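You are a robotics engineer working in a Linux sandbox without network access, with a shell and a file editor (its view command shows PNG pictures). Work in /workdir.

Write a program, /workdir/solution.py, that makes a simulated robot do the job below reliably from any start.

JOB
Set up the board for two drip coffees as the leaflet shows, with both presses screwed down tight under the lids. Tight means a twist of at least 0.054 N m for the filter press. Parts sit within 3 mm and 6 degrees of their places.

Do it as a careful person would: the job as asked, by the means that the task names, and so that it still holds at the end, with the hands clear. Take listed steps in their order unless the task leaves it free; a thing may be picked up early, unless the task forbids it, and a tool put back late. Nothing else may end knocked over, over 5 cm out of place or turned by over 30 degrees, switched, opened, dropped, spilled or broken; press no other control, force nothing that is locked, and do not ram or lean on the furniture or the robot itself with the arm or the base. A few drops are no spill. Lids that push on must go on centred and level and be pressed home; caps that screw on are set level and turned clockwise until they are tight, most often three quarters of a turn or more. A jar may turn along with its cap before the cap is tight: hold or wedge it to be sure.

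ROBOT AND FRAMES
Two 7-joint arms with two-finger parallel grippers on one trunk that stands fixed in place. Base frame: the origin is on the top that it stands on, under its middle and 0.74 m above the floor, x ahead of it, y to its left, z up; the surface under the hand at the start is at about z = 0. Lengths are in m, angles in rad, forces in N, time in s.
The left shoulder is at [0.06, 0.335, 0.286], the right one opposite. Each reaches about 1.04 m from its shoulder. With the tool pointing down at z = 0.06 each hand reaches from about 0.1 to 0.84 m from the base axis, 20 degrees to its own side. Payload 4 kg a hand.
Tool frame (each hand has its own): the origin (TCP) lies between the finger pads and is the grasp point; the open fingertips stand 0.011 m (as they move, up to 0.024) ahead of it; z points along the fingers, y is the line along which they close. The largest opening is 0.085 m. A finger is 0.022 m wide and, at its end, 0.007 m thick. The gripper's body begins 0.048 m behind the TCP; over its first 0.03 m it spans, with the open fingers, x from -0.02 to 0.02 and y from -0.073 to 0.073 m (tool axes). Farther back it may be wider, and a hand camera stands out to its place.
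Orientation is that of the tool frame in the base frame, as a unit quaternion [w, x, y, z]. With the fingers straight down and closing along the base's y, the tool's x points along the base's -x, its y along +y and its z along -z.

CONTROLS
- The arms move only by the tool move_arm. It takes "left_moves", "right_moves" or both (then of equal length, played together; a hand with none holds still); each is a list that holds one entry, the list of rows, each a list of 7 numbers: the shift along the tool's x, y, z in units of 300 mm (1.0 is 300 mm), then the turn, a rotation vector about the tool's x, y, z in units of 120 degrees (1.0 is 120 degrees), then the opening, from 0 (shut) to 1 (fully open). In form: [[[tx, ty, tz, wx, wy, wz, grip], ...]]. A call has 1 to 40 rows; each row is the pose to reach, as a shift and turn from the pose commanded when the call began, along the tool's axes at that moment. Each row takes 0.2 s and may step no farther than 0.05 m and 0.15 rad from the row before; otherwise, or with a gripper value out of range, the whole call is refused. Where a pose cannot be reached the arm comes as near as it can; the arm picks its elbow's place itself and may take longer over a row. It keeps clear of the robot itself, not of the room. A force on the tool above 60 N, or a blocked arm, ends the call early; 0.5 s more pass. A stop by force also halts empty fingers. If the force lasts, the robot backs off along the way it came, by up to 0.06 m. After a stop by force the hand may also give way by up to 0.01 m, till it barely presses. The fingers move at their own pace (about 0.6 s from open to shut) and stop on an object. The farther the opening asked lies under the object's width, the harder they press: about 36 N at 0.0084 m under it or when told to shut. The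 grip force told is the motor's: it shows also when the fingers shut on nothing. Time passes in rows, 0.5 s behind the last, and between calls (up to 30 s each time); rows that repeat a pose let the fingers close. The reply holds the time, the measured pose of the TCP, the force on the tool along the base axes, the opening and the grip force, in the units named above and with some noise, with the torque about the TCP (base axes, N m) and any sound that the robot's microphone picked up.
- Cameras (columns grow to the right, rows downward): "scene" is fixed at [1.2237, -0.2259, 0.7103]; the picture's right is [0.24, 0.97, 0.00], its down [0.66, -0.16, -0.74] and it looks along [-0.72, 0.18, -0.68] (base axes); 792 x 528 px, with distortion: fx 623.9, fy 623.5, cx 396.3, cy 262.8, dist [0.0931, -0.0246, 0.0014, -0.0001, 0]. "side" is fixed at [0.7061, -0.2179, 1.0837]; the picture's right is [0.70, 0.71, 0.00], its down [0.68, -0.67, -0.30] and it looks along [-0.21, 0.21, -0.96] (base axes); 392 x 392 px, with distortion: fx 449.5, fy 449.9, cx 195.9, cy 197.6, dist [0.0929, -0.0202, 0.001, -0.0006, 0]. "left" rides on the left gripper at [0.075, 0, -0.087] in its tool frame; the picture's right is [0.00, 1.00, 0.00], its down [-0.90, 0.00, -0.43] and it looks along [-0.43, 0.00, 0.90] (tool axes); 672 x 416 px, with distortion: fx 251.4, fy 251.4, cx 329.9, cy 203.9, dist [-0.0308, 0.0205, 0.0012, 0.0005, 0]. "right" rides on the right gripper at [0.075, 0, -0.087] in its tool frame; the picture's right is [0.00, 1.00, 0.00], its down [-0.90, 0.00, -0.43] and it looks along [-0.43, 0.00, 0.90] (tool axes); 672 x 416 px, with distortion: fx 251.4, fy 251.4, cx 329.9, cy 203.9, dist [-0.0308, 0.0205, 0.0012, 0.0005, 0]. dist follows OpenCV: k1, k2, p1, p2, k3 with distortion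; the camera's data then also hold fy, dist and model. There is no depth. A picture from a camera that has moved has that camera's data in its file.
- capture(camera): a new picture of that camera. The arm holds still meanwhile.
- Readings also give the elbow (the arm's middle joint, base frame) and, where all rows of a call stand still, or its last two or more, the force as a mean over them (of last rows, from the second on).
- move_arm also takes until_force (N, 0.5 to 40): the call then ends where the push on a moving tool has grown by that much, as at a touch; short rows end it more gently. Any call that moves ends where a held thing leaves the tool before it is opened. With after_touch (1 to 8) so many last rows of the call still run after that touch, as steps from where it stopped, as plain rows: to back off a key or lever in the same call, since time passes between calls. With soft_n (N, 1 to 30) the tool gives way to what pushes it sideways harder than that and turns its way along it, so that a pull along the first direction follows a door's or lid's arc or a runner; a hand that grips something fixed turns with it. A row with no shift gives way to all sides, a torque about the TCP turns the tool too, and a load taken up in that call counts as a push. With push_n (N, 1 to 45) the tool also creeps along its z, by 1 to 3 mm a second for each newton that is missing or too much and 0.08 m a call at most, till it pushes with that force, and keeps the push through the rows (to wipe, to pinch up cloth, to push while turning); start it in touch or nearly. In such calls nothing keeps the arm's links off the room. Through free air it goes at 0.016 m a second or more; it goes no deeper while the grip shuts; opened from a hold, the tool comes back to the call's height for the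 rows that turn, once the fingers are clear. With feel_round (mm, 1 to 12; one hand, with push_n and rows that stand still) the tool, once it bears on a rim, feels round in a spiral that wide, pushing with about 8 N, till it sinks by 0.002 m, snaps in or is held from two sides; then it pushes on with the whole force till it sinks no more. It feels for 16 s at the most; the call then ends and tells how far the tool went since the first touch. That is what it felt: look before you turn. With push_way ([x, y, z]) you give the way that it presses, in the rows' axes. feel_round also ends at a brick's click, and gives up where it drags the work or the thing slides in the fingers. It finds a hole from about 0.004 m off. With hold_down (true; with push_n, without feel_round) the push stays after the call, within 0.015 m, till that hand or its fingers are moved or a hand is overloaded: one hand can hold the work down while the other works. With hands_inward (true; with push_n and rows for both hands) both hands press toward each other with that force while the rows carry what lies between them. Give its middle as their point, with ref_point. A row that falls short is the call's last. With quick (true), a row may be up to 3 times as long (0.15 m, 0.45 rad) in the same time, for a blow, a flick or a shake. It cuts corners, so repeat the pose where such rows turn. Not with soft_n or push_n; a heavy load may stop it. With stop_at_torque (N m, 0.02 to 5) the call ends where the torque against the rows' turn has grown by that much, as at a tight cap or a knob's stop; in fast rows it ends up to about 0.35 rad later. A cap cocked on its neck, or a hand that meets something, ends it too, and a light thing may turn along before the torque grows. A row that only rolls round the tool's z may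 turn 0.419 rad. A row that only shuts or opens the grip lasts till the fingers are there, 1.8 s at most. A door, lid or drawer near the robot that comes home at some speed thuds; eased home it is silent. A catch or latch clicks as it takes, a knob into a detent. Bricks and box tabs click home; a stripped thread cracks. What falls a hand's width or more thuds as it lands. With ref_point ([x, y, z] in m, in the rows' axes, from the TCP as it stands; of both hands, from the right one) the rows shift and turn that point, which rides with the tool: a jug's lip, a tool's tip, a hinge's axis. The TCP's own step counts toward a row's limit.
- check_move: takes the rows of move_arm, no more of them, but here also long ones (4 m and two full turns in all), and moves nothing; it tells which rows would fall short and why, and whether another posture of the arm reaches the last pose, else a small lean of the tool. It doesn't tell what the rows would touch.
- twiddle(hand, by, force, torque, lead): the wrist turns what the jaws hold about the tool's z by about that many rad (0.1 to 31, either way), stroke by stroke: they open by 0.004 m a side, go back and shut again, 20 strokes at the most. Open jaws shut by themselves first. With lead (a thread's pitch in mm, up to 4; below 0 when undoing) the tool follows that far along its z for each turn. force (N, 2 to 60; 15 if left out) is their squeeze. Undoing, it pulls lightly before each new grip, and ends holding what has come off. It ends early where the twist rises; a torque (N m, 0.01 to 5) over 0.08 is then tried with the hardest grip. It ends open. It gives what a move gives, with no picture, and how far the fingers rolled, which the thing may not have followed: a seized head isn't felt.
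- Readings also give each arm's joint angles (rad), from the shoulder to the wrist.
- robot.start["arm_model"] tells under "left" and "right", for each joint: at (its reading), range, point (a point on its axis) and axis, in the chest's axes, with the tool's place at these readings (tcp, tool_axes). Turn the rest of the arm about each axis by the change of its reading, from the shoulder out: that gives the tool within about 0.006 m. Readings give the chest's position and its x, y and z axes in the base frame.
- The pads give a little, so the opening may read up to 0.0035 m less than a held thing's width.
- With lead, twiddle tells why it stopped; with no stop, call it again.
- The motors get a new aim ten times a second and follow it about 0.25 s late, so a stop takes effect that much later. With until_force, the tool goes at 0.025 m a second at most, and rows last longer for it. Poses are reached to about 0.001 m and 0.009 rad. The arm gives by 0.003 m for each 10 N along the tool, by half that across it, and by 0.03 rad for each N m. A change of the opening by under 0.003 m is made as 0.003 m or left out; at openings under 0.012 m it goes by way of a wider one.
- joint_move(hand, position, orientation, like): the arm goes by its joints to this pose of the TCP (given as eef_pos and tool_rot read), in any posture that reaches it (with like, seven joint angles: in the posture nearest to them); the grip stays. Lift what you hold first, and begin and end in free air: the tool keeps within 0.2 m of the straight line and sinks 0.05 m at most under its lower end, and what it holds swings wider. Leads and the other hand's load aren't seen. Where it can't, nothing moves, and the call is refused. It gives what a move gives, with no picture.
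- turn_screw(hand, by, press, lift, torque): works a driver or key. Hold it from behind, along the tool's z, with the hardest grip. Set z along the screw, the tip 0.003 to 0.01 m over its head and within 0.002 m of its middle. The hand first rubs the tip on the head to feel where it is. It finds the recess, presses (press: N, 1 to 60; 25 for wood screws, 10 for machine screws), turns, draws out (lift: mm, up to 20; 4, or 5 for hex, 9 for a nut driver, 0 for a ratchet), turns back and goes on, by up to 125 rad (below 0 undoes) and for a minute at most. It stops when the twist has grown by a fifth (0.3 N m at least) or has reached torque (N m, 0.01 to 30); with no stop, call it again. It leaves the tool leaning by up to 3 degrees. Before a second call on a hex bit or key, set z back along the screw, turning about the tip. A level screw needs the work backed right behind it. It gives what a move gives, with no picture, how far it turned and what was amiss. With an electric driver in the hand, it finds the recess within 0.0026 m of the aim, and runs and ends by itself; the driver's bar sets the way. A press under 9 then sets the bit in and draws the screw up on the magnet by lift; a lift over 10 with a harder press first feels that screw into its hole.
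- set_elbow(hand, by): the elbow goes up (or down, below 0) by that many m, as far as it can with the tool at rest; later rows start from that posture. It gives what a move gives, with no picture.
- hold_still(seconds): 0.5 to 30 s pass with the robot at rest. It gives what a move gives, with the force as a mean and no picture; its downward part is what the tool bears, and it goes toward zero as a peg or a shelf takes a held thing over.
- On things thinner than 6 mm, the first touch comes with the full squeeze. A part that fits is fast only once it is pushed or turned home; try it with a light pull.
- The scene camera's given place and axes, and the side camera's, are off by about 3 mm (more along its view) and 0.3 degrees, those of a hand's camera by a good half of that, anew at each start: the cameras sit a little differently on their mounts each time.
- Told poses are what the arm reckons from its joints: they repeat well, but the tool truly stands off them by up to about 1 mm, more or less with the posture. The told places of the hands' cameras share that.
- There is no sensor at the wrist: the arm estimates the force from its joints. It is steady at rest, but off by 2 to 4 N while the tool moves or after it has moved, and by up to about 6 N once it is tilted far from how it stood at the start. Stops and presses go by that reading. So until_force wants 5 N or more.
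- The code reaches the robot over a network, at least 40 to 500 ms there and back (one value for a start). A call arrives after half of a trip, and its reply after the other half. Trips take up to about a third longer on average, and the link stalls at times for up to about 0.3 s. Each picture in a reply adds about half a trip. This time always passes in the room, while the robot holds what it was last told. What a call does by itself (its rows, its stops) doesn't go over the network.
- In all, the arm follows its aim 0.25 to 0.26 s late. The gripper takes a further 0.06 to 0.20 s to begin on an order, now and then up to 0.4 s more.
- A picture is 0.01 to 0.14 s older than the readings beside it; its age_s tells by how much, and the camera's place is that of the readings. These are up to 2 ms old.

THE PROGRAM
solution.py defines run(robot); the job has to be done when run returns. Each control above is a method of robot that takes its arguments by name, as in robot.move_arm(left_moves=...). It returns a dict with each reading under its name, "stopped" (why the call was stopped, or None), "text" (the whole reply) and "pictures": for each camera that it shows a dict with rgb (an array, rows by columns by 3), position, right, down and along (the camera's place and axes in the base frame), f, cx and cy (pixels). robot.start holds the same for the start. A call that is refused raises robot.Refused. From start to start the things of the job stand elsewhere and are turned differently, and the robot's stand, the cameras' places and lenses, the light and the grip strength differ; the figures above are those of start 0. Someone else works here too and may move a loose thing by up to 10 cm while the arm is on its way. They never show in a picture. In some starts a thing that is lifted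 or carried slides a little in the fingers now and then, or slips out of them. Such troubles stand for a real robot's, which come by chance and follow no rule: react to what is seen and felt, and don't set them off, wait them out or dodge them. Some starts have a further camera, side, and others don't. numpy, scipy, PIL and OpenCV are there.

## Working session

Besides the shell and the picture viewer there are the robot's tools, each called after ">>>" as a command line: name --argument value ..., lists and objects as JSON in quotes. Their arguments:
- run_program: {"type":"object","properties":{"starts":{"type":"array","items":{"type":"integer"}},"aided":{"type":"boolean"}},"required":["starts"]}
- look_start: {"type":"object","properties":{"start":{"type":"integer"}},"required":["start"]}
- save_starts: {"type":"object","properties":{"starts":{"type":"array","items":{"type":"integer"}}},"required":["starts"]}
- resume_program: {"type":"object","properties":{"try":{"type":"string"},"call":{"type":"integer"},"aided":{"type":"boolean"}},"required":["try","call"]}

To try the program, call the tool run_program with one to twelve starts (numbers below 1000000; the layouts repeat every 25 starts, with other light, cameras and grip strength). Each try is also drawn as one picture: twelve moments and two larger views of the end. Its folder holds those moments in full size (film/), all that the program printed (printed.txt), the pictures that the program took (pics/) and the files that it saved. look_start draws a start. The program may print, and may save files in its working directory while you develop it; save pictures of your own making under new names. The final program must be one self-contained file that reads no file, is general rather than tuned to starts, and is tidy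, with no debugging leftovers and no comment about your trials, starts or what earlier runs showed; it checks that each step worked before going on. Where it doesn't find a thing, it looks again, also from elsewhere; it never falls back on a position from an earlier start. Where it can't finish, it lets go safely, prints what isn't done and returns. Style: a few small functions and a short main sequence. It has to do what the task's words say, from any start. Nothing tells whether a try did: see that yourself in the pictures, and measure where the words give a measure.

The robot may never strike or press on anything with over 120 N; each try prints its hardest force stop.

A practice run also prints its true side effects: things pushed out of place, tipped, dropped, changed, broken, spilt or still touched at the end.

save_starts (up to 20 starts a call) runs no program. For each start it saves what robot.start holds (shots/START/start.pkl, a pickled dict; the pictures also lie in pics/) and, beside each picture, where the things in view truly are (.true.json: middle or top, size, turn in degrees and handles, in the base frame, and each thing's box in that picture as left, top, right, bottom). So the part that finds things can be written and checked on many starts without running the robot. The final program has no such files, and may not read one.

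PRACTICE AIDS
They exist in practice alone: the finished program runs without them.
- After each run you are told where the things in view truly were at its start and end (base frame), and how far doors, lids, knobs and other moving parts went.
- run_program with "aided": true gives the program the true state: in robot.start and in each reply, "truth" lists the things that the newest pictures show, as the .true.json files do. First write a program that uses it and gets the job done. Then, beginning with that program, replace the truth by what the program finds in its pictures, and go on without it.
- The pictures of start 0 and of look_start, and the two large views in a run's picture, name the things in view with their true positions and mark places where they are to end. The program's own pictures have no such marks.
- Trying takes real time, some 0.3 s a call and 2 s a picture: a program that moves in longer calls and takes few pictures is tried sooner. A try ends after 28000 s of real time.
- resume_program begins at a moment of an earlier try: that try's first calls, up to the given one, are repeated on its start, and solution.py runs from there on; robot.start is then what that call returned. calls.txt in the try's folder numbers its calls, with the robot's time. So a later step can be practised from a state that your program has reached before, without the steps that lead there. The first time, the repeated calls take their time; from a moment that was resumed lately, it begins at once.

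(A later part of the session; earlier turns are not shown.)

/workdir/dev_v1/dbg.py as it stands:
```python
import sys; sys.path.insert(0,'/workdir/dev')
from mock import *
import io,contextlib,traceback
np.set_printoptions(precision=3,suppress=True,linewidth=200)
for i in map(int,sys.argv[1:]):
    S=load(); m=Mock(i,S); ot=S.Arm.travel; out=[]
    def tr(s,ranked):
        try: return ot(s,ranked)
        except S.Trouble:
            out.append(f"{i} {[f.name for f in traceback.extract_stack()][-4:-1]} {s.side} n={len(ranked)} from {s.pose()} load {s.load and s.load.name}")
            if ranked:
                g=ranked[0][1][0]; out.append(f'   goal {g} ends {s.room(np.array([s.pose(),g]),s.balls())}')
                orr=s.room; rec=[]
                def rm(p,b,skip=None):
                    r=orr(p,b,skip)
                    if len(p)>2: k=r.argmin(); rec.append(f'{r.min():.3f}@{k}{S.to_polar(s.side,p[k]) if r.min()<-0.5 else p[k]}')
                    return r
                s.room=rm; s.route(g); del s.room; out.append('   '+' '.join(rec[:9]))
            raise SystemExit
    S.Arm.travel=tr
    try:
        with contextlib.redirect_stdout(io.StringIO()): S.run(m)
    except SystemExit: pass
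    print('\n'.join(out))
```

```bash
cd /workdir && cat dev/p4_skills.py dev/p9_dev.py dev/mock.py lay.py
```

```text
# ---------------------------------------------------------------- looking around

def look(arm):
    """A picture from the hand, with the camera where it truly sits."""
    return remounted(arm.robot.capture(camera=arm.side)["pictures"][arm.side], arm.mount)


def overlook(arm, point, distance):
    """Take a picture with the point in its middle, from as straight above as can be."""
    turn, tilt = np.mgrid[-0.9:0.91:0.3, 0:1.1:0.15].reshape(2, -1)
    poses = np.stack(np.broadcast_arrays(*point, arm.azimuth(point) + turn, tilt), -1)
    poses[:, :3] -= tool_axes(poses) @ (LENS + distance * SIGHT)
    arm.travel(arm.rank(poses[:, None], abs(tilt - 0.4) + 0.3 * abs(turn), arm.balls()))
    return look(arm)


def survey(arms, table, shift=0.0):
    """Look the table over with all cameras and note where the board and loose parts are."""
    robot = arms[0].robot
    pictures = []
    for arm in arms:
        for along in (-0.45, -0.15, 0.15, 0.45):
            try:
                pictures.append(overlook(arm, on_table(table.leaflet, [(along + shift, -0.3, 0)])[0], 0.44))
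            except Trouble as trouble:
                print("View left out:", trouble)
    pictures += [robot.capture(camera=name)["pictures"][name]
                 for name in robot.start["pictures"] if name not in SHOULDERS]
    table.board = find_board(pictures)
    table.parts = [p for p in table.parts if p.slot is not None] + find_parts(pictures, table)
    table.free_points += [p.foot for p in table.parts]


def calibrate(arm):
    """Find how the hand camera sits, from the board's recesses seen from several sides."""
    table, views = arm.table, []
    for slot, height, turn in [(0, .2, 1.4), (-1, .11, 1.4), (1, .11, 0), (-1, .2, 0), (1, .2, -1.4), (0, .11, -1.4)]:
        turns = np.linspace(-1.5, 1.5, 16)
        point = table.recess(slot) + [0, 0, height]
        poses = np.stack(np.broadcast_arrays(*point, arm.azimuth(point) + turns, 0), -1)
        arm.travel(arm.rank(poses[:, None], abs(turns - turn), arm.balls()))
        views.append(look(arm))
    arm.mount, table.board = fit_mount(views, table.board)


# ---------------------------------------------------------------- picking and placing

def open_for(part):
    return min(part.kind.width + 0.022, 0.08)


def ways_in(goals, aside=0.0):
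    """For each goal: the pose to look from, poses between, and the goal itself."""
    start = backed_off(goals, HOVER)
    start[:, :3] -= aside * direction(goals[:, 3])
    return np.stack([start, goals + UP * HOVER, goals + UP * HOVER / 2, backed_off(goals, HOVER / 2), goals], 1)


def grasps(arm, part, tilts):
    """The ways in which the arm can pick the part up, the best first."""
    turn, tilt = (a.ravel() for a in np.meshgrid(np.arange(-1.8, 1.81, 0.12), tilts))
    headings = arm.azimuth(part.foot) + turn
    tips = tip_height(part, headings)
    costs = 3 * abs(tilt) + (0.2 + abs(tilt)) * abs(turn) + 40 * (tips - part.kind.tips)
    ways = ways_in(grasp_poses(part, part.foot, headings, tilt, tips))
    return arm.rank(ways, costs, hand_balls(open_for(part)), part.foot)


def pick(arm, part, tilts=(0.0,)):
    """Look at the part from close by, grip it and lift it."""
    arm.opening = open_for(part)
    for _ in range(4):
        goal = arm.travel(grasps(arm, part, tilts))[-1]
        arm.grip(open_for(part))
        expected = part.foot, tip_height(part, goal[3])
        if not sight(look(arm), part, 0.12):
            raise Trouble(f"a {part.name} is not where it was")
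        if np.linalg.norm(part.foot - expected[0]) < 0.008 and tip_height(part, goal[3]) == expected[1]:
            break
        print("MOVED", part.name, part.foot - expected[0])
    goal = grasp_poses(part, part.foot, goal[3], goal[4], tip_height(part, goal[3]))
    arm.go(backed_off(goal, HOVER - 0.015))
    if arm.move(goal, step=0.006, until_force=10):
        look(arm)
        arm.grip(0)
    if not arm.holds(part):
        arm.grip(open_for(part))
        arm.go(backed_off(goal, HOVER))
        raise Trouble(f"the grip missed a {part.name}")
    arm.load, arm.load_offset = part, (part.foot - goal[:3]) @ tool_axes(goal) * [1, 0, 1]
    arm.table.parts.remove(part)
    part.yaw -= goal[3]
    look(arm)
    arm.go(goal + UP * HOVER, step=0.02)
    look(arm)


def carrying_poses(arm, foot, headings):
    """Poses in which the held part stands upright at foot."""
    poses = np.stack(np.broadcast_arrays(*np.moveaxis(foot, -1, 0), headings, arm.aim[4]), -1)
    poses[..., :3] -= tool_axes(poses) @ arm.load_offset
    return poses


def lower(arm, foot, heading, entry):
    """Lower the held part to foot till it bears. Tell whether it got all the way down."""
    goal = carrying_poses(arm, foot, heading)
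    arm.go(goal + UP * (entry + 0.012), step=0.02)
    look(arm)
    arm.move(goal - UP * 0.005, step=0.0015, until_force=6)
    print("lowered", arm.load.name, ((arm.pose() - goal)[:3] * 1000).round(1), arm.reading("force"))
    return arm.pose()[2] - goal[2] < 0.003


def release(arm, foot, slot=None):
    part = arm.load
    part.foot, part.slot, part.yaw = foot, slot, part.yaw + arm.aim[3]
    arm.table.parts.append(part)
    arm.load = None
    arm.grip(open_for(part))
    arm.go(arm.aim + UP * HOVER, step=0.02)


def free_spots(arm, main):
    """Ways to set the held part down in the open, where the main arm can pick it up."""
    table, part = arm.table, arm.load
    spots = on_table(table.leaflet, np.mgrid[-0.45:0.46:0.03, -0.5:-0.15:0.03, 0:1].reshape(3, -1).T)
    gap = table.gap(spots + [0, 0, 0.01], part.kind.radius)
    reach = np.hypot(*(spots - SHOULDERS[main.side])[:, :2].T)
    costs = 3 * abs(reach - 0.45) + 30 * np.maximum(0.08 - gap, 0)
    keep = (gap > 0.025) & (reach > 0.3) & (reach < 0.66)
    spots, costs = spots[keep], costs[keep]
    turns = np.array([-0.5, 0, 0.5])
    goals = carrying_poses(arm, spots[:, None], arm.azimuth(spots)[:, None] + turns).reshape(-1, 5)
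    costs = (costs[:, None] + 0.3 * abs(turns)).ravel()
    return arm.rank(ways_in(goals)[:, 1:], costs, hand_balls(open_for(part)))


def set_aside(arm, main):
    """Stand the held part on a free spot of the table."""
    goal = arm.travel(free_spots(arm, main))[-1]
    foot = goal[:3] + tool_axes(goal) @ arm.load_offset
    look(arm)
    lower(arm, foot, goal[3], 0.004)
    release(arm, foot)


def fetch(main, name):
    """Take a loose part upright into the main hand; one out of its reach is brought nearer."""
    choices = [(ranked[0][0] + 0.3 * (arm is not main) + 1.5 * (tilts is TILTS), arm, part, tilts)
               for part in main.table.loose(name)
               for arm, tilts in ((main, (0.0,)), (main, TILTS), (main.other, TILTS))
               if (ranked := grasps(arm, part, tilts))]
    if not choices:
        raise Trouble(f"there is no {name} within reach")
    _, arm, part, tilts = min(choices, key=lambda choice: choice[0])
    if tilts is TILTS:
        pick(arm, part, TILTS)
        set_aside(arm, main)
    pick(main, part)


def seat(arm, slot):
    """Lower the held part onto its place in the given recess."""
    table, part = arm.table, arm.load
    for _ in range(3):
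        below = table.stack(slot)[-1:]
        foot = (below[0].foot if below else table.recess(slot)) * [1, 1, 0] + [0, 0, part.kind.seat]
        turns = np.arange(-1.9, 1.91, 0.1)
        headings, costs = arm.azimuth(foot) + turns, 0.3 * abs(turns)
        if part.name == "chamber":
            askew = wrap(headings + part.yaw - table.board[2], np.pi)
            headings, costs = headings - askew * (abs(askew) < 0.1), costs + 20 * abs(askew) * (abs(askew) >= 0.1)
        ways = ways_in(carrying_poses(arm, foot, headings), aside=0.06)
        heading = arm.travel(arm.rank(ways, costs, hand_balls(open_for(part)), foot))[0, 3]
        picture = look(arm)
        if not arm.holds(part):
            raise Trouble(f"a {part.name} slipped out of the hand")
        seen = sight_seat(picture, table, slot)
        if seen is None or np.linalg.norm((seen - foot)[:2]) > 0.008:
            continue
        foot[:2] = (seen if part.name == "press" else (seen + table.recess(slot)) / 2)[:2]
        top = below[0].foot[2] + below[0].kind.height if below else BOARD[2]
        arm.go(carrying_poses(arm, foot, heading) + UP * HOVER)
        if lower(arm, foot, heading, top - foot[2]):
            return foot
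        arm.go(carrying_poses(arm, foot, heading) + UP * HOVER, step=0.02)
        break
    raise Trouble(f"a {part.name} did not go into its place")


# ---------------------------------------------------------------- screwing

def roll_range(arm, pose):
    """The widest range of headings through which the hand can roll on the spot."""
    headings = arm.azimuth(pose) + np.linspace(-1.9, 1.9, 39)
    joints = posture(arm.side, np.stack(np.broadcast_arrays(*pose[:3], headings, 0), -1))
    blocked = np.flatnonzero(np.r_[True, arm.room(joints, hand_balls(0.03), pose[:3]) < 0.012, True])
    widest = np.diff(blocked).argmax()
    return headings[blocked[widest]], headings[blocked[widest + 1] - 2]


def take_knob(arm, chamber, heading):
    """Take hold of the press's knob from above, at the given heading."""
    arm.grip(0.03)
    if arm.aim[2] < RIM_GRIP + 0.015:
        arm.go(np.r_[arm.aim[:2], RIM_GRIP + 0.018, arm.aim[3:]])
    pose = np.r_[chamber.foot[:2], RIM_GRIP, heading, 0]
    arm.travel([(0, np.array([pose + UP * 0.018, pose]))])
    arm.go(pose, step=0.006, until_force=10)
    arm.grip(0)
    return pose


def screw_down(arm, slot):
    """Screw the press in till it is tight, and keep the chamber's handles in line."""
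    table = arm.table
    chamber, press = table.stack(slot)[-2:]
    low, high = roll_range(arm, np.r_[chamber.foot[:2], RIM_GRIP])
    pose, tight = None, 0
    give = 0.002 * direction(arm.azimuth(chamber.foot))
    while tight < 2:
        if press.turned > THREAD + 3:
            raise Trouble("a press does not come tight")
        stroke = np.clip(THREAD - 0.9 - press.turned, 0.15, high - low - 0.1)
        if pose is None or pose[3] - stroke < low:
            pose = take_knob(arm, chamber, high - 0.1)
            if not arm.holds(press):
                raise Trouble("the grip missed a press")
        pressed = pose - np.r_[give, 0, 0] - UP * 15 / STIFFNESS
        arm.go(pressed, step=0.003)
        arm.go(np.linspace(pressed, pressed - stroke * (TURN + UP * 0.001 / (2 * np.pi)), 4))
        pushed, force = arm.pose(), arm.reading("force")
        give += 0.5 * (pushed - pose)[:3] * [1, 1, 0]
        pose[2:4] = pushed[2] + 0.0008, pose[3] - stroke
        arm.go(pose, step=0.003)
        before = chamber.yaw
        if not sight(look(arm), chamber, 0.006):
            raise Trouble("a chamber is out of sight")
        followed = (before - chamber.yaw + 0.15) % np.pi - 0.15
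        press.turned += stroke - followed
        tight = tight + 1 if followed > 0.7 * stroke else 0
        back = wrap(table.board[2] + (0 if tight == 2 else 0.06) - chamber.yaw, np.pi)
        print("stroke", np.degrees([stroke, followed, press.turned, back]).round(1), ((pushed - pose)[:3] * 1000).round(1), (give * 1000).round(1), force, arm.reading("force"), round(pushed[2], 4), ((chamber.foot - table.recess(slot))[:2] * 1000).round(1))
        if abs(back) > 0.02:
            pose[3] += back
            arm.go(pose)
            sight(look(arm), chamber, 0.006)
    arm.grip(0.03)
    arm.go(pose + UP * HOVER, step=0.02)


# ---------------------------------------------------------------- the job

def install(main, name, slot):
    table = main.table
    if name not in [p.name for p in table.stack(slot)]:
        fetch(main, name)
        part = main.load
        release(main, seat(main, slot), slot)
        seen = sight(look(main), part, 0.008)
        print(name, slot, seen, ((part.foot - table.recess(slot))[:2] * 1000).round(1))
    if name == "press":
        screw_down(main, slot)


def recover(main):
    """Stand down whatever is still held, and look the table over anew."""
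    for arm in (main, main.other):
        if arm.load:
            look(arm)
            arm.robot.capture(camera="scene")
            if arm.holds(arm.load):
                set_aside(arm, main)
                return
            arm.load = None
            arm.grip(FULL_OPENING)
    survey([main.other, main], main.table)


def run(robot):
    pictures = list(robot.start["pictures"].values())
    free_points = [np.zeros(3), *SHOULDERS.values()] + [np.array(robot.start[f"{s}_eef_pos"]) for s in SHOULDERS]
    table = Table(find_leaflet(pictures), find_board(pictures), free_points)
    left, right = Arm(robot, "left", table), Arm(robot, "right", table)
    left.other, right.other = right, left
    spans = {arm: [np.hypot(*(table.recess(s) - SHOULDERS[arm.side])[:2]) for s in (-1, 1)] for arm in (left, right)}
    main = min(spans, key=lambda arm: abs(np.array(spans[arm]) - 0.47).max())
    main.other.unfold()
    main.unfold()
    survey([main.other, main], table)
    calibrate(main)
    for name, slot in STEPS:
        for attempt in range(4):
            try:
                if attempt:
                    recover(main)
                install(main, name, slot)
                break
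            except Trouble as trouble:
                print("TROUBLE", name, slot, trouble)
        else:
            return
    main.rest()

# ---- development logging
import sys as _sys, pickle as _pk, time as _time
class Proxy:
    def __init__(s,r): s._r=r; s.start=r.start; s.Refused=r.Refused; s.n=0; s.t={}; note(r.start); s.last=r.start
    def __getattr__(s,name):
        f=getattr(s._r,name)
        def call(**kw):
            t=_time.time(); out=f(**kw); s.n+=1; a=s.t.setdefault(name,[0,0]); a[0]+=1; a[1]+=_time.time()-t
            fr=_sys._getframe(1); tags=[]
            while fr and len(tags)<6: tags.append(f'{fr.f_code.co_name}:{fr.f_lineno}'); fr=fr.f_back
            if name=='check_move':
                if any('fall short' in k and v for k,v in out.items()): print(s.n,'CHECK',out['text'][:300].replace('\n',' | '))
                return out
            note(out); s.last={**s.last,**out}
            Dev.log.append(dict(n=s.n,name=name,tags=tags,kw={k:v for k,v in kw.items() if 'moves' not in k},side=[k[:-6] for k in kw if 'moves' in k],reply={k:v for k,v in out.items() if k!='pictures'}))
            extra=[l for l in out['text'].split('\n') if not any(k in l for k in ('_eef_pos','_tool_rot','_force:','_ft_torque','_gripper_','joint angles','_elbow','chest','time_s','joints allow','mean force','changed by as much as was asked','truth','picture'))]
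            if any(extra) and name!='capture': print(s.n,s.last['time_s'],tags[1:4],extra)
            return out
        return call
_run=run
def run(robot):
    p=Proxy(robot); Dev.robot=p; t=_time.time()
    try: _run(p)
    finally:
        print('sim',p.last['time_s'],'real',round(_time.time()-t),'cpu',round(_time.process_time()),{k:(v[0],round(v[1])) for k,v in p.t.items()})
        _pk.dump(Dev.log,open('log.pkl','wb'))
import sys,pickle,numpy as np,importlib.util,time
sys.path.insert(0,'/workdir')
from lay import truth
from scipy.spatial.transform import Rotation as Rot
def load(path='/workdir/solution.py'):
    sp=importlib.util.spec_from_file_location('sol',path); m=importlib.util.module_from_spec(sp); sp.loader.exec_module(m); return m
class Mock:
    class Refused(Exception): pass
    def __init__(s,i,S,jit=None):
        s.S=S; s.st=pickle.load(open(f'/workdir/shots/{i}/start.pkl','rb')); s.T=[dict(t) for t in truth(i)]
        for t in s.T: t['centre']=list(t['centre']); t['foot_top_z']=list(t['foot_top_z'])
        s.p={h:np.array(s.st[h+'_eef_pos']) for h in('left','right')}
        s.R={h:Rot.from_quat(np.roll(s.st[h+'_tool_rot'],-1)) for h in s.p}; s.w={h:0.085 for h in s.p}; s.held={h:None for h in s.p}; s.t=0; s.turn=0
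        s.start={**s.st,**s.reply()}; s.start['pictures']=s.st['pictures']
    def reply(s,stopped=None):
        r={'stopped':stopped,'text':'','time_s':round(s.t,1),'truth':s.T,'pictures':{k:{} for k in('left','right','scene','side')}}
        for h in s.p: r.update({h+'_eef_pos':(s.p[h]+[0,0,max(0,0.1075-s.held[h]['foot_top_z'][0]) if s.held[h] and 'press' in s.held[h]['name'] and 0.09<s.held[h]['foot_top_z'][0]<0.108 and s.p[h][2]>0.155 and s.held[h].get('on') else 0]).tolist(),h+'_tool_rot':np.roll(s.R[h].as_quat(),1).tolist(),h+'_gripper_width':s.w[h],h+'_gripper_force':36,h+'_force':[0,0,0]})
        return r
    def capture(s,camera): return s.reply()
    def check_move(s,**kw):
        assert len(list(kw.values())[0][0])<=40
        return {'text':''}
    def joint_move(s,hand,position,orientation,like):
        p0,R0=s.p[hand],s.R[hand]; p=np.array(position); R=Rot.from_quat(np.roll(orientation,-1)); t=s.held[hand]
        if t:
            M=R*R0.inv(); c=p+M.apply(np.array(t['centre'])-p0); dz=c[2]-t['centre'][2]; dy=np.degrees(M.as_rotvec()[2])
            t['centre']=c.tolist(); t['foot_top_z']=[v+dz for v in t['foot_top_z']]; t['yaw']+=dy
        s.p[hand]=p; s.R[hand]=R; s.t+=2; return s.reply()
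    def move_arm(s,until_force=None,push_n=None,**kw):
        (k,(rows,)),=kw.items(); h=k[:-6]; rows=np.array(rows,float); assert len(rows)<=40
        z=np.vstack([np.zeros(7),rows]); d=np.diff(z,axis=0)
        assert np.linalg.norm(d[:,:3],axis=1).max()*0.3<=0.0501,('step',np.linalg.norm(d[:,:3],axis=1).max()*0.3)
        RR=Rot.from_rotvec(z[:,3:6]*np.radians(120)); assert (RR[:-1].inv()*RR[1:]).magnitude().max()<=0.15
        s.worst=max(getattr(s,'worst',0),np.linalg.norm(d[:,3:6],axis=1).max()*np.radians(120))
        s.t+=0.2*len(rows)+0.7
        p0,R0=s.p[h],s.R[h]; p=p0+R0.apply(rows[-1,:3]*0.3); R=R0*RR[-1]; stopped=None
        t=s.held[h]
        if t and until_force: p=p+[0,0,0.005]; stopped='force'
        push_n=bool(t) and 'press' in t['name'] and 0.09<t['foot_top_z'][0]<0.104
        if t:
            M=R*R0.inv(); c=p+M.apply(np.array(t['centre'])-p0); dz=c[2]-t['centre'][2]; dy=np.degrees(M.as_rotvec()[2])
            t['centre']=c.tolist(); t['foot_top_z']=[v+dz for v in t['foot_top_z']]; t['yaw']+=dy
            if 'press' in t['name'] and t['foot_top_z'][0]<0.112:
                ch=[u for u in s.T if 'chamber' in u['name'] and np.hypot(u['centre'][0]-c[0],u['centre'][1]-c[1])<0.01]
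                if ch:
                    t['on']=1
                    free=min(-dy*0.99,1440-t.get('turn',0)) if push_n else 0
                    t['turn']=t.get('turn',0)+free; ch[0]['yaw']+=dy+free
        s.p[h],s.R[h]=p,R; g=rows[-1,6]*0.085
        if g<0.001 and not t:
            c=[u for u in s.T if u['name'].split()[-1] in s.S.KINDS and np.hypot(u['centre'][0]-p[0],u['centre'][1]-p[1])<0.03]
            u=max(c,key=lambda u:u['foot_top_z'][1]); s.held[h]=u; s.w[h]=s.S.KINDS[u['name'].split()[-1]].width
        elif g>0.001: s.held[h]=None; s.w[h]=g
        return s.reply(stopped)
if __name__=='__main__':
    import io,contextlib,os
    os.chdir('/workdir')
    for i in map(int,sys.argv[1:]):
        S=load(); m=Mock(i,S); ev=[]
        op=S.pick
        def pk(arm,part,tilts=(0.0,)):
            f=part.foot.copy(); op(arm,part,tilts); q=arm.pose()
            if len(tilts)>1: ev.append(f'{part.name}({f[0]:.2f},{f[1]:.2f}):{arm.side[0]}{np.degrees(q[4]):.0f}/{np.degrees(S.wrap(q[3]-arm.azimuth(f))):.0f}')
        S.pick=pk
        orr=S.roll_range
        def rr(a,p): r=orr(a,p); ev.append(f'{a.side[0]}roll{r[1]-r[0]:.1f}'); return r
        S.roll_range=rr
        buf=io.StringIO(); t=time.time()
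        try:
            with contextlib.redirect_stdout(buf): S.run(m)
        except Exception as e:
            import traceback; traceback.print_exc()
        print(i,round(m.t),f'{time.time()-t:.0f}s',f'{m.worst:.3f}',' '.join(ev))
        for l in buf.getvalue().split('\n'):
            if 'TROUBLE' in l or 'left out' in l or 'False' in l or len(sys.argv)==2: print('    ',l)
import json,glob,pickle,numpy as np
def truth(i):
    T={}
    for f in glob.glob(f'shots/{i}/pics/*.true.json'):
        for t in json.load(open(f))['things']:
            T[(t['name'],tuple(t['centre']))]=t
    return list(T.values())
if __name__=='__main__':
  for i in range(40):
    T=truth(i); s=pickle.load(open(f'shots/{i}/start.pkl','rb'))
    print(i,len(T),list(s['pictures']),'scene',s['pictures']['scene']['position'], s['left_eef_pos'],s['right_eef_pos'])
    print('    ',' '.join(f"{t['name'].split()[-1][:5]}({t['centre'][0]:.2f},{t['centre'][1]:.2f}"+(f",{t['yaw']:.0f})" if t['name'].split()[-1] in('board','leaflet') else ')') for t in sorted(T,key=lambda t:t['name'])))
  S={}
  for i in range(40):
    for t in truth(i): S.setdefault(t['name'],set()).add(tuple(t['size']))
  print(S)
```

View /workdir/start0/pics/000_scene.png

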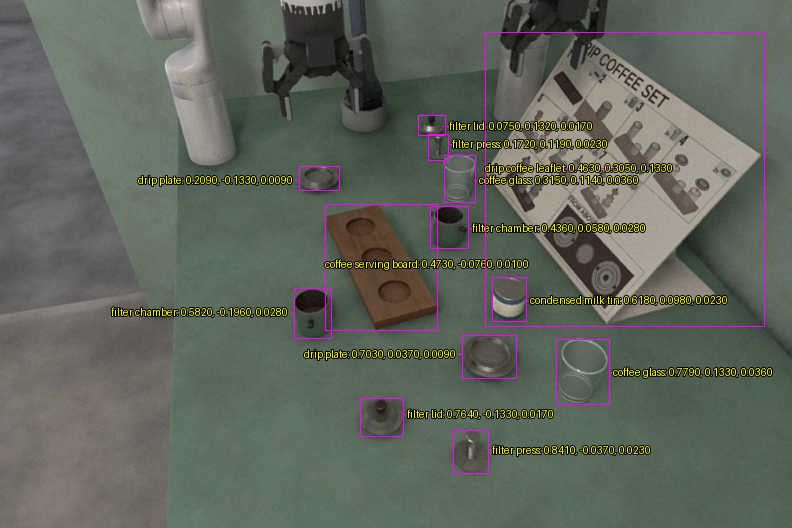

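```bash
cd /workdir && cat dev/vis.py dev/base.py dev/lg.py dev/scr.py dev/dbg.py; ls runs/022_start1 runs/022_start1/pics | head -60; python3 lay.py | head -52
```

```text
import numpy as np, cv2, json, pickle
def load(png):
    c=json.load(open(png[:-4]+'.json'))
    c={k:(np.array(v,float) if isinstance(v,list) else v) for k,v in c.items()}
    c['rgb']=cv2.imread(png)[:,:,::-1].copy(); return c
def project(c,P):
    d=np.asarray(P,float)-c['position']; z=d@c['along']; x=d@c['right']/z; y=d@c['down']/z
    k1,k2,p1,p2,k3=c['dist']; r=x*x+y*y; f=1+r*(k1+r*(k2+r*k3))
    return np.stack([c['cx']+c['f']*(x*f+2*p1*x*y+p2*(r+2*x*x)),c['cy']+c['fy']*(y*f+p1*(r+2*y*y)+2*p2*x*y)],-1)
def side(c,o,ez,sc=8,W=45,z0=-8,z1=80):
    v=o-c['position']; ex=np.cross(v,ez); ex/=np.linalg.norm(ex)
    X,Z=np.meshgrid(np.arange(-W*sc,W*sc)/sc/1000,np.arange(z1*sc,z0*sc,-1)/sc/1000)
    uv=project(c,o+X[...,None]*ex+Z[...,None]*ez).astype(np.float32)
    im=cv2.remap(c['rgb'],uv[...,0],uv[...,1],cv2.INTER_CUBIC)[:,:,::-1].copy()
    g=im.copy()
    for x in range(-40,41,10): cv2.line(g,((x+W)*sc,0),((x+W)*sc,im.shape[0]),(0,255,255),1); cv2.putText(im,str(x),((x+W)*sc,12),0,0.45,(0,0,255))
    for z in range(0,z1,10): cv2.line(g,(0,(z1-z)*sc),(im.shape[1],(z1-z)*sc),(0,255,255),1); cv2.putText(im,str(z),(0,(z1-z)*sc),0,0.45,(0,0,255))
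    return cv2.addWeighted(im,0.7,g,0.3,0)
def ortho(c,xy,z,yaw=0,sc=5,W=60,H=60,grid=10):
    X,Y=np.meshgrid(np.arange(-W*sc,W*sc)/sc/1000,np.arange(H*sc,-H*sc,-1)/sc/1000)
    cs,sn=np.cos(yaw),np.sin(yaw)
    uv=project(c,np.stack([xy[0]+cs*X-sn*Y,xy[1]+sn*X+cs*Y,np.full_like(X,z)],-1)).astype(np.float32)
    im=cv2.remap(c['rgb'],uv[...,0],uv[...,1],cv2.INTER_CUBIC)[:,:,::-1].copy(); g=im.copy()
    if grid:
      for x in range(-W//grid*grid,W+1,grid): cv2.line(g,((x+W)*sc,0),((x+W)*sc,im.shape[0]),(0,255,255),1); cv2.putText(im,str(x),((x+W)*sc,12),0,0.4,(0,0,255))
      for y in range(-H//grid*grid,H+1,grid): cv2.line(g,(0,(H-y)*sc),(im.shape[1],(H-y)*sc),(0,255,255),1); cv2.putText(im,str(y),(0,(H-y)*sc),0,0.4,(0,0,255))
    return cv2.addWeighted(im,0.8,g,0.2,0)
import numpy as np, cv2, pickle
from scipy.spatial.transform import Rotation as Rot, Slerp
np.set_printoptions(precision=4,suppress=True,linewidth=170)
SH={'left':np.array([0.06,0.33,0.286]),'right':np.array([0.06,-0.33,0.286])}
SG={'left':1,'right':-1}
def Rz(a): return Rot.from_rotvec([0,0,a]).as_matrix()
def Ry(a): return Rot.from_rotvec([0,a,0]).as_matrix()
def qR(q): return Rot.from_quat([q[1],q[2],q[3],q[0]]).as_matrix()
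def Rq(R):
    q=Rot.from_matrix(R).as_quat(); return [float(q[3]),float(q[0]),float(q[1]),float(q[2])]
def wrap(a): return (a+np.pi)%(2*np.pi)-np.pi
def tool(h,t=0,roll=0): return Rz(h)@Ry(np.pi-t)@Rz(np.pi+roll)
def posture(h,p,R):
    w=np.array(p)-0.3095*R[:,2]-SH[h]; az=np.arctan2(w[1],w[0]); d=np.linalg.norm(w)
    a,b=0.4208,0.3143
    q4=np.arccos(np.clip((d*d-a*a-b*b)/(2*a*b),-1,1))
    q2=np.arctan2(np.hypot(w[0],w[1]),w[2])-np.arctan2(b*np.sin(q4),a+b*np.cos(q4))
    M=(Rz(az)@Ry(q2+q4)).T@R@Rz(np.pi)
    q6=np.arccos(np.clip(M[2,2],-1,1)); q5=np.arctan2(M[1,2],M[0,2]); q7=np.arctan2(M[2,1],-M[2,0])
    if abs(q5)>np.pi/2: q5,q6,q7=wrap(q5+np.pi),-q6,wrap(q7+np.pi)
    s=SG[h]
    return np.array([-s*az,q2,0,q4,s*q5,q6,s*q7])
def azim(h,p): return np.arctan2(p[1]-SH[h][1],p[0]-SH[h][0])
class B:
    def __init__(s,robot):
        s.r=robot; s.last=robot.start; s.g={h:min(1,robot.start[h+'_gripper_width']/0.085) if robot.start[h+'_gripper_force']<5 else 0 for h in SH}
    def pose(s,h): return np.array(s.last[h+'_eef_pos']),qR(s.last[h+'_tool_rot'])
    def rows(s,h,way,step=0.045,ang=0.14):
        p0,R0=s.pose(h); pa,Ra=p0,R0; rows=[]
        for p,R in way:
            p=np.array(p,float); w=Rot.from_matrix(Ra.T@R).as_rotvec()
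            n=max(1,int(np.ceil(max(np.linalg.norm(p-pa)/step,np.linalg.norm(w)/ang))))
            for k in range(1,n+1):
                pk=pa+(p-pa)*k/n; Rk=Ra@Rot.from_rotvec(w*k/n).as_matrix()
                rows.append([float(v) for v in [*(R0.T@(pk-p0)/0.3),*(Rot.from_matrix(R0.T@Rk).as_rotvec()/np.radians(120)),s.g[h]]])
            pa,Ra=p,R
        return rows
    def go(s,h,p,R=None,g=None,step=0.045,hold=0,**kw):
        if g is not None: s.g[h]=float(np.clip(g/0.085,0,1))
        if R is None: R=s.pose(h)[1]
        rows=s.rows(h,[(p,R)],step); rows+=rows[-1:]*hold
        s.last=s.r.move_arm(**{h+'_moves':[rows]},**kw)
        if s.last['stopped']: print('stopped:',s.last['stopped'])
        return s.last
    def grip(s,h,g):
        s.g[h]=float(np.clip(g/0.085,0,1))
        s.last=s.r.move_arm(**{h+'_moves':[[[0,0,0,0,0,0,s.g[h]]]]})
        return s.last[h+'_gripper_width'],s.last[h+'_gripper_force']
    def jm(s,h,p,R):
        q=posture(h,p,R)
        s.last=s.r.joint_move(hand=h,position=[float(v) for v in p],orientation=Rq(R),like=[float(v) for v in q])
        print('jm',h,q,s.last[h+'_joint angles'],s.last['stopped'],s.last['time_s'])
    def say(s,h,tag=''):
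        l=s.last; print(tag,l['time_s'],h,l[h+'_eef_pos'],l[h+'_tool_rot'],'F',l[h+'_force'],'T',l[h+'_ft_torque'],'w',l[h+'_gripper_width'],l[h+'_gripper_force'],'q',l[h+'_joint angles'])
    def cap(s,c):
        r=s.r.capture(camera=c); return r
    def settle(s,h,p,R=None,n=3):
        if R is None: R=s.pose(h)[1]
        for i in range(n):
            q,Q=s.pose(h)
            e=np.linalg.norm(q-p); a=Rot.from_matrix(Q.T@R).magnitude()
            if e<0.0003 and a<0.003: break
            s.go(h,p,R,hold=1)
    def snd(s):
        return [l for l in s.last['text'].split('\n') if not any(k in l for k in ('_eef_pos','_tool_rot','_force:','_ft_torque','_gripper_','joint angles','_elbow','chest','time_s','joints allow'))]
    def tr(s,xy=(0.388,-0.087)):
        return ' '.join(f"{t['name'].split()[-1]}:{t['centre']},{t['yaw']},{t['tilt']}" for t in s.last.get('truth',[]) if np.hypot(t['centre'][0]-xy[0],t['centre'][1]-xy[1])<0.03)
    def ty(s,xy=(0.388,-0.087)):
        return {t['name'].split()[-1]:(t['yaw'],round(t['centre'][0]*1000),round(t['centre'][1]*1000),round(t['centre'][2]*1000),t['tilt']) for t in s.last.get('truth',[]) if np.hypot(t['centre'][0]-xy[0],t['centre'][1]-xy[1])<0.03}
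import pickle,sys,numpy as np
from scipy.spatial.transform import Rotation as Rot
np.set_printoptions(precision=4,suppress=True,linewidth=220)
def heading(q):
    a=Rot.from_quat(np.roll(q,-1)).as_matrix(); h=np.arctan2(a[0,1],-a[1,1]); return np.degrees(h),np.degrees(np.arctan2(a[0,2]*np.cos(h)+a[1,2]*np.sin(h),-a[2,2])),np.degrees(np.arcsin(a[2,1]))
def show(run,a,b,near=0.03):
    L=pickle.load(open(f'/workdir/runs/{run}/log.pkl','rb')); p=None
    for e in L:
        r=e['reply']; tags=' '.join(t.split(':')[0] for t in e['tags'] if t.split(':')[0] not in('<genexpr>','send','move','go','run','install'))[:34]
        if e['side']: p=np.array(r[e['side'][0]+'_eef_pos'])
        if not a<=e['n']<=b: continue
        if e['side']:
            h=e['side'][0]; hd=heading(r[h+'_tool_rot'])
            print(e['n'],r['time_s'],tags,h[0],p,'h%.1f t%.1f r%.1f'%hd,'F',r[h+'_force'],'w',r[h+'_gripper_width'],r[h+'_gripper_force'],'q',np.round(r[h+'_joint angles'],2) if '-q' in sys.argv else r[h+'_joint angles'][2],e['kw'] or '','STOP' if r['stopped'] else '')
        else:
            print(e['n'],'   ',e['name'],tags,' '.join(f"{t['name'].split()[-1]}:{t['centre']},{t['yaw']},{t['tilt']}" for t in r.get('truth',[]) if p is not None and np.hypot(*(np.array(t['centre'][:2])-p[:2]))<near))
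if __name__=='__main__': show(sys.argv[1],int(sys.argv[2]),int(sys.argv[3]))
import pickle,sys,numpy as np
sys.path.insert(0,'/workdir/dev')
from lg import heading
run=sys.argv[1]
L=pickle.load(open(f'/workdir/runs/{run}/log.pkl','rb')); last=None; k=0
for e in L:
    r=e['reply']
    if e['side']: last=(e['side'][0],r)
    if e['name']=='joint_move': last=(e['kw']['hand'],r)
    if e['name']=='capture' and any('screw_down' in t for t in e['tags']) or (e['name']=='capture' and 'install' in e['tags'][1]):
        h,q=last; p=np.array(q[h+'_eef_pos'])
        near=[t for t in r['truth'] if np.hypot(*(np.array(t['centre'][:2])-p[:2]))<0.03]
        if not any('press' in t['name'] for t in near): continue
        print(e['n'],(p*1000).round(1),'h%.0f'%heading(q[h+'_tool_rot'])[0],q[h+'_gripper_width'],q[h+'_gripper_force'],' '.join(f"{t['name'].split()[-1][:2]}:{(np.array(t['centre'])*1000).round().astype(int).tolist()},{t['yaw']:.0f},{t['tilt']}" for t in sorted(near,key=lambda t:t['centre'][2])))
        k+=1
        if k>int(sys.argv[2]): break
import sys,numpy as np
sys.path.insert(0,'/workdir/dev')
from mock import *
np.set_printoptions(precision=3,suppress=True,linewidth=200)
S=load(); m=Mock(int(sys.argv[1]),S)
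ot=S.Arm.travel
def tr(arm,ranked):
    try: return ot(arm,ranked)
    except S.Trouble:
        print('NO WAY',arm.side,arm.aim,len(ranked),arm.load and arm.load.name)
        for c,w in ranked[:2]:
            ends=np.array([arm.aim,w[0]]); print(' goal',w[0],'room',arm.room(S.posture(arm.side,ends),arm.balls()),S.posture(arm.side,ends))
            orr=arm.room
            def room(j,b,skip=None):
                r=orr(j,b,skip)
                if len(j)>10: print('   ',len(j),r.argmin(),round(r.min(),3),j[r.argmin()])
                return r
            arm.room=room; arm.route(w[0]); del arm.room
        raise SystemExit
S.Arm.travel=tr
S.run(m)
runs/022_start1:
calls.txt
film
film.png
log.pkl
pics
printed.txt
solution.py

runs/022_start1/pics:
000_left.json
000_left.png
000_right.json
000_right.png
000_scene.json
000_scene.png
000_side.json
000_side.png
015_left.json
015_left.png
019_left.json
019_left.png
022_left.json
022_left.png
026_left.json
026_left.png
035_right.json
035_right.png
038_right.json
038_right.png
042_right.json
042_right.png
046_right.json
046_right.png
047_scene.json
047_scene.png
048_side.json
048_side.png
052_right.json
052_right.png
056_right.json
056_right.png
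063_right.json
063_right.png
068_right.json
068_right.png
072_right.json
072_right.png
076_right.json
076_right.png
084_right.json
084_right.png
088_right.json
088_right.png
090_right.json
090_right.png
092_right.json
092_right.png
098_right.json
098_right.png
0 13 ['scene', 'right', 'left', 'side'] scene [ 1.2237 -0.2259  0.7103] [0.4134, 0.2014, 0.2934] [0.4381, -0.1387, 0.2814]
     glass(0.32,0.11) glass(0.78,0.13) board(0.47,-0.08,7) tin(0.62,0.10) leafl(0.46,0.30,6) plate(0.21,-0.13) plate(0.70,0.04) chamb(0.44,0.06) chamb(0.58,-0.20) lid(0.07,0.13) lid(0.76,-0.13) press(0.17,0.12) press(0.84,-0.04)
1 13 ['scene', 'right', 'left', 'side'] scene [ 1.0416 -0.2393  0.9585] [0.5347, 0.0956, 0.2619] [0.4782, -0.3957, 0.2933]
     glass(0.51,0.08) glass(0.71,-0.03) board(0.51,-0.11,-11) tin(0.42,0.03) leafl(0.55,0.29,-1) plate(0.30,0.05) plate(0.66,-0.24) chamb(0.26,-0.13) chamb(0.88,-0.15) lid(0.12,0.03) lid(0.80,0.04) press(0.15,-0.06) press(0.68,0.08)
2 13 ['scene', 'right', 'left', 'side'] scene [-0.2654  0.2062  0.6483] [0.4566, 0.2934, 0.3242] [0.4378, -0.1414, 0.2427]
     glass(0.45,-0.12) glass(0.32,0.17) board(0.50,0.07,-180) tin(0.69,0.18) leafl(0.57,-0.30,-174) plate(0.83,0.22) plate(0.26,0.04) chamb(0.92,-0.08) chamb(0.32,-0.08) lid(0.74,-0.09) lid(0.15,-0.11) press(0.72,0.10) press(0.29,-0.24)
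3 13 ['scene', 'right', 'left', 'side'] scene [1.1225 0.3845 0.866 ] [0.4657, 0.2798, 0.304] [0.4509, -0.0896, 0.2986]
     glass(0.95,-0.00) glass(0.33,0.25) board(0.49,0.14,-176) tin(0.39,0.01) leafl(0.47,-0.33,-179) plate(0.71,0.05) plate(0.24,-0.01) chamb(0.52,-0.00) chamb(0.16,0.22) lid(0.77,-0.12) lid(0.11,-0.09) press(0.67,-0.17) press(0.42,-0.15)
4 13 ['scene', 'right', 'left', 'side'] scene [ 1.2677 -0.6285  0.7153] [0.4475, 0.1058, 0.2756] [0.4434, -0.3143, 0.3025]
     glass(0.21,0.12) glass(0.94,-0.05) board(0.44,-0.13,177) tin(0.54,0.15) leafl(0.47,0.31,-1) plate(0.05,0.11) plate(0.72,-0.02) chamb(0.31,-0.28) chamb(0.65,-0.20) lid(0.17,-0.15) lid(0.83,0.12) press(0.35,0.12) press(0.59,0.03)
5 13 ['scene', 'right', 'left', 'side'] scene [ 1.537  -0.7063  0.974 ] [0.4499, 0.096, 0.3152] [0.4637, -0.2828, 0.2478]
     glass(0.30,-0.20) glass(0.74,0.10) board(0.50,-0.04,-1) tin(0.39,-0.21) leafl(0.44,0.32,2) plate(0.11,0.14) plate(0.75,-0.21) chamb(0.29,-0.01) chamb(0.98,-0.14) lid(0.44,0.11) lid(0.89,0.09) press(0.14,-0.20) press(0.61,0.09)
6 13 ['scene', 'right', 'left', 'side'] scene [ 1.2004 -0.3983  1.2134] [0.4303, 0.1592, 0.2955] [0.4638, -0.2834, 0.254]
     glass(0.45,0.10) glass(0.72,0.10) board(0.49,-0.06,-167) tin(0.57,0.09) leafl(0.59,0.30,0) plate(0.32,-0.26) plate(0.78,-0.26) chamb(0.22,0.02) chamb(0.71,-0.02) lid(0.04,-0.14) lid(0.87,-0.04) press(0.09,0.04) press(0.86,0.07)
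7 13 ['scene', 'right', 'left', 'side'] scene [-0.207   0.3452  0.9705] [0.4977, 0.3035, 0.2849] [0.4507, -0.0925, 0.2877]
     glass(0.53,-0.07) glass(0.14,0.05) board(0.41,0.10,-172) tin(0.76,-0.06) leafl(0.43,-0.28,-180) plate(0.62,0.10) plate(0.19,-0.10) chamb(0.62,0.23) chamb(-0.08,-0.12) lid(0.77,0.06) lid(0.08,0.21) press(0.68,-0.05) press(0.34,-0.04)
8 13 ['scene', 'right', 'left', 'side'] scene [-0.235   0.263   0.8119] [0.4849, 0.2462, 0.2472] [0.449, -0.0991, 0.2762]
     glass(0.99,-0.07) glass(0.58,-0.08) board(0.50,0.14,154) tin(0.46,-0.05) leafl(0.44,-0.31,-178) plate(0.90,0.23) plate(0.25,0.20) chamb(0.74,-0.08) chamb(0.18,-0.00) lid(0.82,0.01) lid(0.07,0.19) press(0.70,0.11) press(0.46,-0.15)
9 13 ['scene', 'right', 'left', 'side'] scene [-0.2961  0.351   0.8865] [0.4301, 0.1641, 0.3132] [0.4202, -0.1875, 0.2704]
     glass(0.67,0.06) glass(-0.14,-0.07) board(0.28,0.11,-178) tin(0.46,-0.04) leafl(0.41,-0.31,-174) plate(0.49,0.24) plate(0.18,-0.11) chamb(0.78,0.03) chamb(0.32,-0.06) lid(0.66,-0.11) lid(-0.09,0.08) press(0.59,0.15) press(-0.01,0.18)
10 13 ['scene', 'right', 'left', 'side'] scene [ 1.0809 -0.2437  0.9802] [0.4282, 0.1674, 0.2584] [0.4556, -0.2965, 0.2847]
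     glass(0.31,-0.13) glass(0.53,0.04) board(0.57,-0.09,-6) tin(0.20,0.14) leafl(0.51,0.30,7) plate(0.18,-0.18) plate(0.73,-0.27) chamb(0.31,0.07) chamb(0.76,0.03) lid(0.15,-0.07) lid(0.86,0.05) press(0.02,0.14) press(0.61,0.02)
11 13 ['scene', 'right', 'left', 'side'] scene [ 1.0582 -0.3975  0.8592] [0.448, 0.1038, 0.2647] [0.3801, -0.2591, 0.3382]
     glass(0.18,-0.10) glass(0.53,0.03) board(0.46,-0.13,6) tin(0.28,-0.28) leafl(0.43,0.31,0) plate(0.43,0.10) plate(0.67,0.04) chamb(0.28,0.02) chamb(0.71,-0.10) lid(0.17,0.00) lid(0.84,-0.17) press(0.30,0.14) press(0.78,0.16)
12 13 ['scene', 'right', 'left', 'side'] scene [-0.1299  0.3428  0.8157] [0.4748, 0.2644, 0.2654] [0.442, -0.127, 0.2622]
     glass(0.48,-0.12) glass(0.37,0.22) board(0.46,0.06,176) tin(0.61,0.23) leafl(0.61,-0.30,175) plate(0.78,0.23) plate(0.23,0.16) chamb(0.62,-0.06) chamb(0.32,-0.17) lid(0.72,-0.11) lid(0.20,0.05) press(0.72,0.08) press(0.36,-0.05)
13 13 ['scene', 'right', 'left', 'side'] scene [-0.1792  0.3845  0.8501] [0.4604, 0.2888, 0.263] [0.4485, -0.1012, 0.2924]
     glass(0.92,-0.08) glass(0.08,0.09) board(0.55,0.05,176) tin(0.41,-0.13) leafl(0.64,-0.28,178) plate(0.75,0.12) plate(0.31,0.11) chamb(0.54,0.24) chamb(0.32,-0.03) lid(0.83,0.01) lid(0.18,-0.18) press(0.63,-0.07) press(0.22,0.22)
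14 13 ['scene', 'right', 'left', 'side'] scene [ 1.5754 -0.6842  1.2945] [0.421, 0.1838, 0.2745] [0.4929, -0.2293, 0.2442]
     glass(0.42,-0.04) glass(0.68,-0.18) board(0.55,-0.15,82) tin(0.24,0.07) leafl(0.52,0.30,-6) plate(0.31,-0.08) plate(0.71,-0.09) chamb(0.48,0.12) chamb(0.77,0.05) lid(0.06,-0.10) lid(0.88,-0.03) press(0.24,0.15) press(0.81,0.20)
15 13 ['scene', 'right', 'left', 'side'] scene [-0.3113 -0.2043  0.8606] [0.4441, 0.6071, 0.2909] [0.3728, 0.0488, 0.2691]
     glass(0.58,0.36) glass(0.23,-0.00) board(0.27,0.22,144) tin(0.64,0.24) leafl(0.58,-0.09,-134) plate(0.52,0.53) plate(0.05,0.15) chamb(0.67,0.54) chamb(0.18,-0.11) lid(0.36,0.35) lid(-0.03,-0.14) press(0.65,0.42) press(0.35,-0.05)
16 13 ['scene', 'right', 'left', 'side'] scene [ 1.138  -0.5844  0.7334] [0.4315, 0.1587, 0.2952] [0.4809, -0.2533, 0.2906]
     glass(0.37,-0.22) glass(0.70,-0.04) board(0.50,-0.10,-2) tin(0.09,-0.10) leafl(0.47,0.28,-1) plate(0.19,-0.22) plate(0.63,0.07) chamb(0.30,0.06) chamb(0.94,-0.06) lid(0.18,0.12) lid(0.67,-0.22) press(0.42,0.08) press(0.81,-0.04)
17 13 ['scene', 'right', 'left', 'side'] scene [ 0.6188 -1.0266  1.0329] [0.4479, 0.1051, 0.2468] [0.4648, -0.2818, 0.2689]
     glass(0.18,0.10) glass(0.42,-0.48) board(0.20,-0.12,-68) tin(0.43,0.19) leafl(0.61,0.08,-87) plate(0.40,0.43) plate(0.18,-0.36) chamb(0.30,0.22) chamb(0.40,-0.17) lid(0.17,0.34) lid(0.39,-0.28) press(0.35,0.01) press(0.28,-0.32)
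18 13 ['scene', 'right', 'left', 'side'] scene [-0.61   -1.1135  1.1696] [0.5152, 0.267, 0.2834] [0.42, -0.1867, 0.3448]
     glass(0.23,0.47) glass(0.23,-0.34) board(0.23,0.05,-90) tin(0.12,-0.00) leafl(0.57,0.01,-91) plate(0.20,0.27) plate(0.26,-0.21) chamb(0.41,0.11) chamb(0.40,-0.27) lid(0.48,0.29) lid(0.41,-0.38) press(0.34,0.47) press(0.38,0.02)
19 13 ['scene', 'right', 'left', 'side'] scene [-0.0521  0.3218  0.9668] [0.4712, 0.2711, 0.2582] [0.4547, -0.0657, 0.2734]
     glass(0.51,-0.06) glass(0.08,-0.17) board(0.50,0.09,175) tin(0.72,0.05) leafl(0.50,-0.32,179) plate(0.68,-0.12) plate(0.26,0.16) chamb(0.99,0.10) chamb(0.25,-0.14) lid(0.83,-0.19) lid(0.37,-0.08) press(0.66,0.20) press(0.19,-0.03)
20 13 ['scene', 'right', 'left', 'side'] scene [-0.2305  0.3748  0.673 ] [0.5014, 0.2099, 0.2839] [0.4474, -0.1088, 0.2858]
     glass(0.57,-0.01) glass(0.32,-0.02) board(0.55,0.16,31) tin(0.51,-0.12) leafl(0.43,-0.28,179) plate(0.93,0.08) plate(0.15,0.17) chamb(0.86,-0.14) chamb(0.32,0.07) lid(0.77,0.22) lid(0.21,-0.03) press(0.67,-0.05) press(0.13,0.00)
21 13 ['scene', 'right', 'left', 'side'] scene [ 0.6059 -0.6338  0.7669] [0.528, 0.3878, 0.3141] [0.3684, -0.0788, 0.3499]
     glass(0.51,0.29) glass(0.13,-0.09) board(0.19,0.17,95) tin(0.25,-0.02) leafl(0.59,-0.00,-87) plate(0.18,0.39) plate(0.26,-0.38) chamb(0.35,0.30) chamb(0.39,0.03) lid(0.31,0.57) lid(0.19,-0.18) press(0.35,0.20) press(0.41,-0.18)
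22 13 ['scene', 'right', 'left', 'side'] scene [ 1.0003 -0.4048  0.9352] [0.3665, 0.0854, 0.3282] [0.5066, -0.3784, 0.2891]
     glass(0.40,0.06) glass(0.71,-0.03) board(0.49,-0.17,-140) tin(0.53,0.03) leafl(0.60,0.30,-8) plate(0.17,-0.14) plate(0.73,-0.21) chamb(0.29,0.10) chamb(0.63,0.11) lid(0.30,-0.00) lid(0.94,-0.20) press(0.52,0.11) press(0.86,0.00)
23 13 ['scene', 'right', 'left', 'side'] scene [ 1.156 -0.368  0.887] [0.4255, 0.1742, 0.307] [0.4824, -0.2501, 0.2837]
     glass(0.34,-0.22) glass(0.71,0.04) board(0.49,-0.05,3) tin(0.40,0.15) leafl(0.55,0.32,4) plate(0.26,-0.03) plate(0.74,-0.26) chamb(0.55,0.12) chamb(0.82,0.01) lid(0.27,0.23) lid(0.93,0.12) press(0.14,-0.07) press(0.92,-0.17)
24 13 ['scene', 'right', 'left', 'side'] scene [ 1.089  -0.691   0.6877] [0.4396, 0.133, 0.339] [0.4478, -0.3082, 0.263]
     glass(0.47,0.04) glass(0.89,0.12) board(0.49,-0.19,162) tin(0.35,-0.04) leafl(0.45,0.31,-1) plate(0.26,-0.11) plate(0.74,-0.03) chamb(0.33,0.06) chamb(0.57,0.01) lid(0.08,0.10) lid(0.70,-0.13) press(0.12,-0.03) press(0.56,0.13)
25 13 ['scene', 'right', 'left', 'side'] scene [ 1.172  -0.3741  0.6919] [0.4822, 0.2503, 0.2482] [0.4984, -0.216, 0.2502]
     glass(0.32,0.11) glass(0.78,0.13) board(0.47,-0.08,7) tin(0.62,0.10) leafl(0.46,0.30,6) plate(0.21,-0.13) plate(0.70,0.04) chamb(0.44,0.06) chamb(0.58,-0.20) lid(0.07,0.13) lid(0.76,-0.13) press(0.17,0.12) press(0.84,-0.04)
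```

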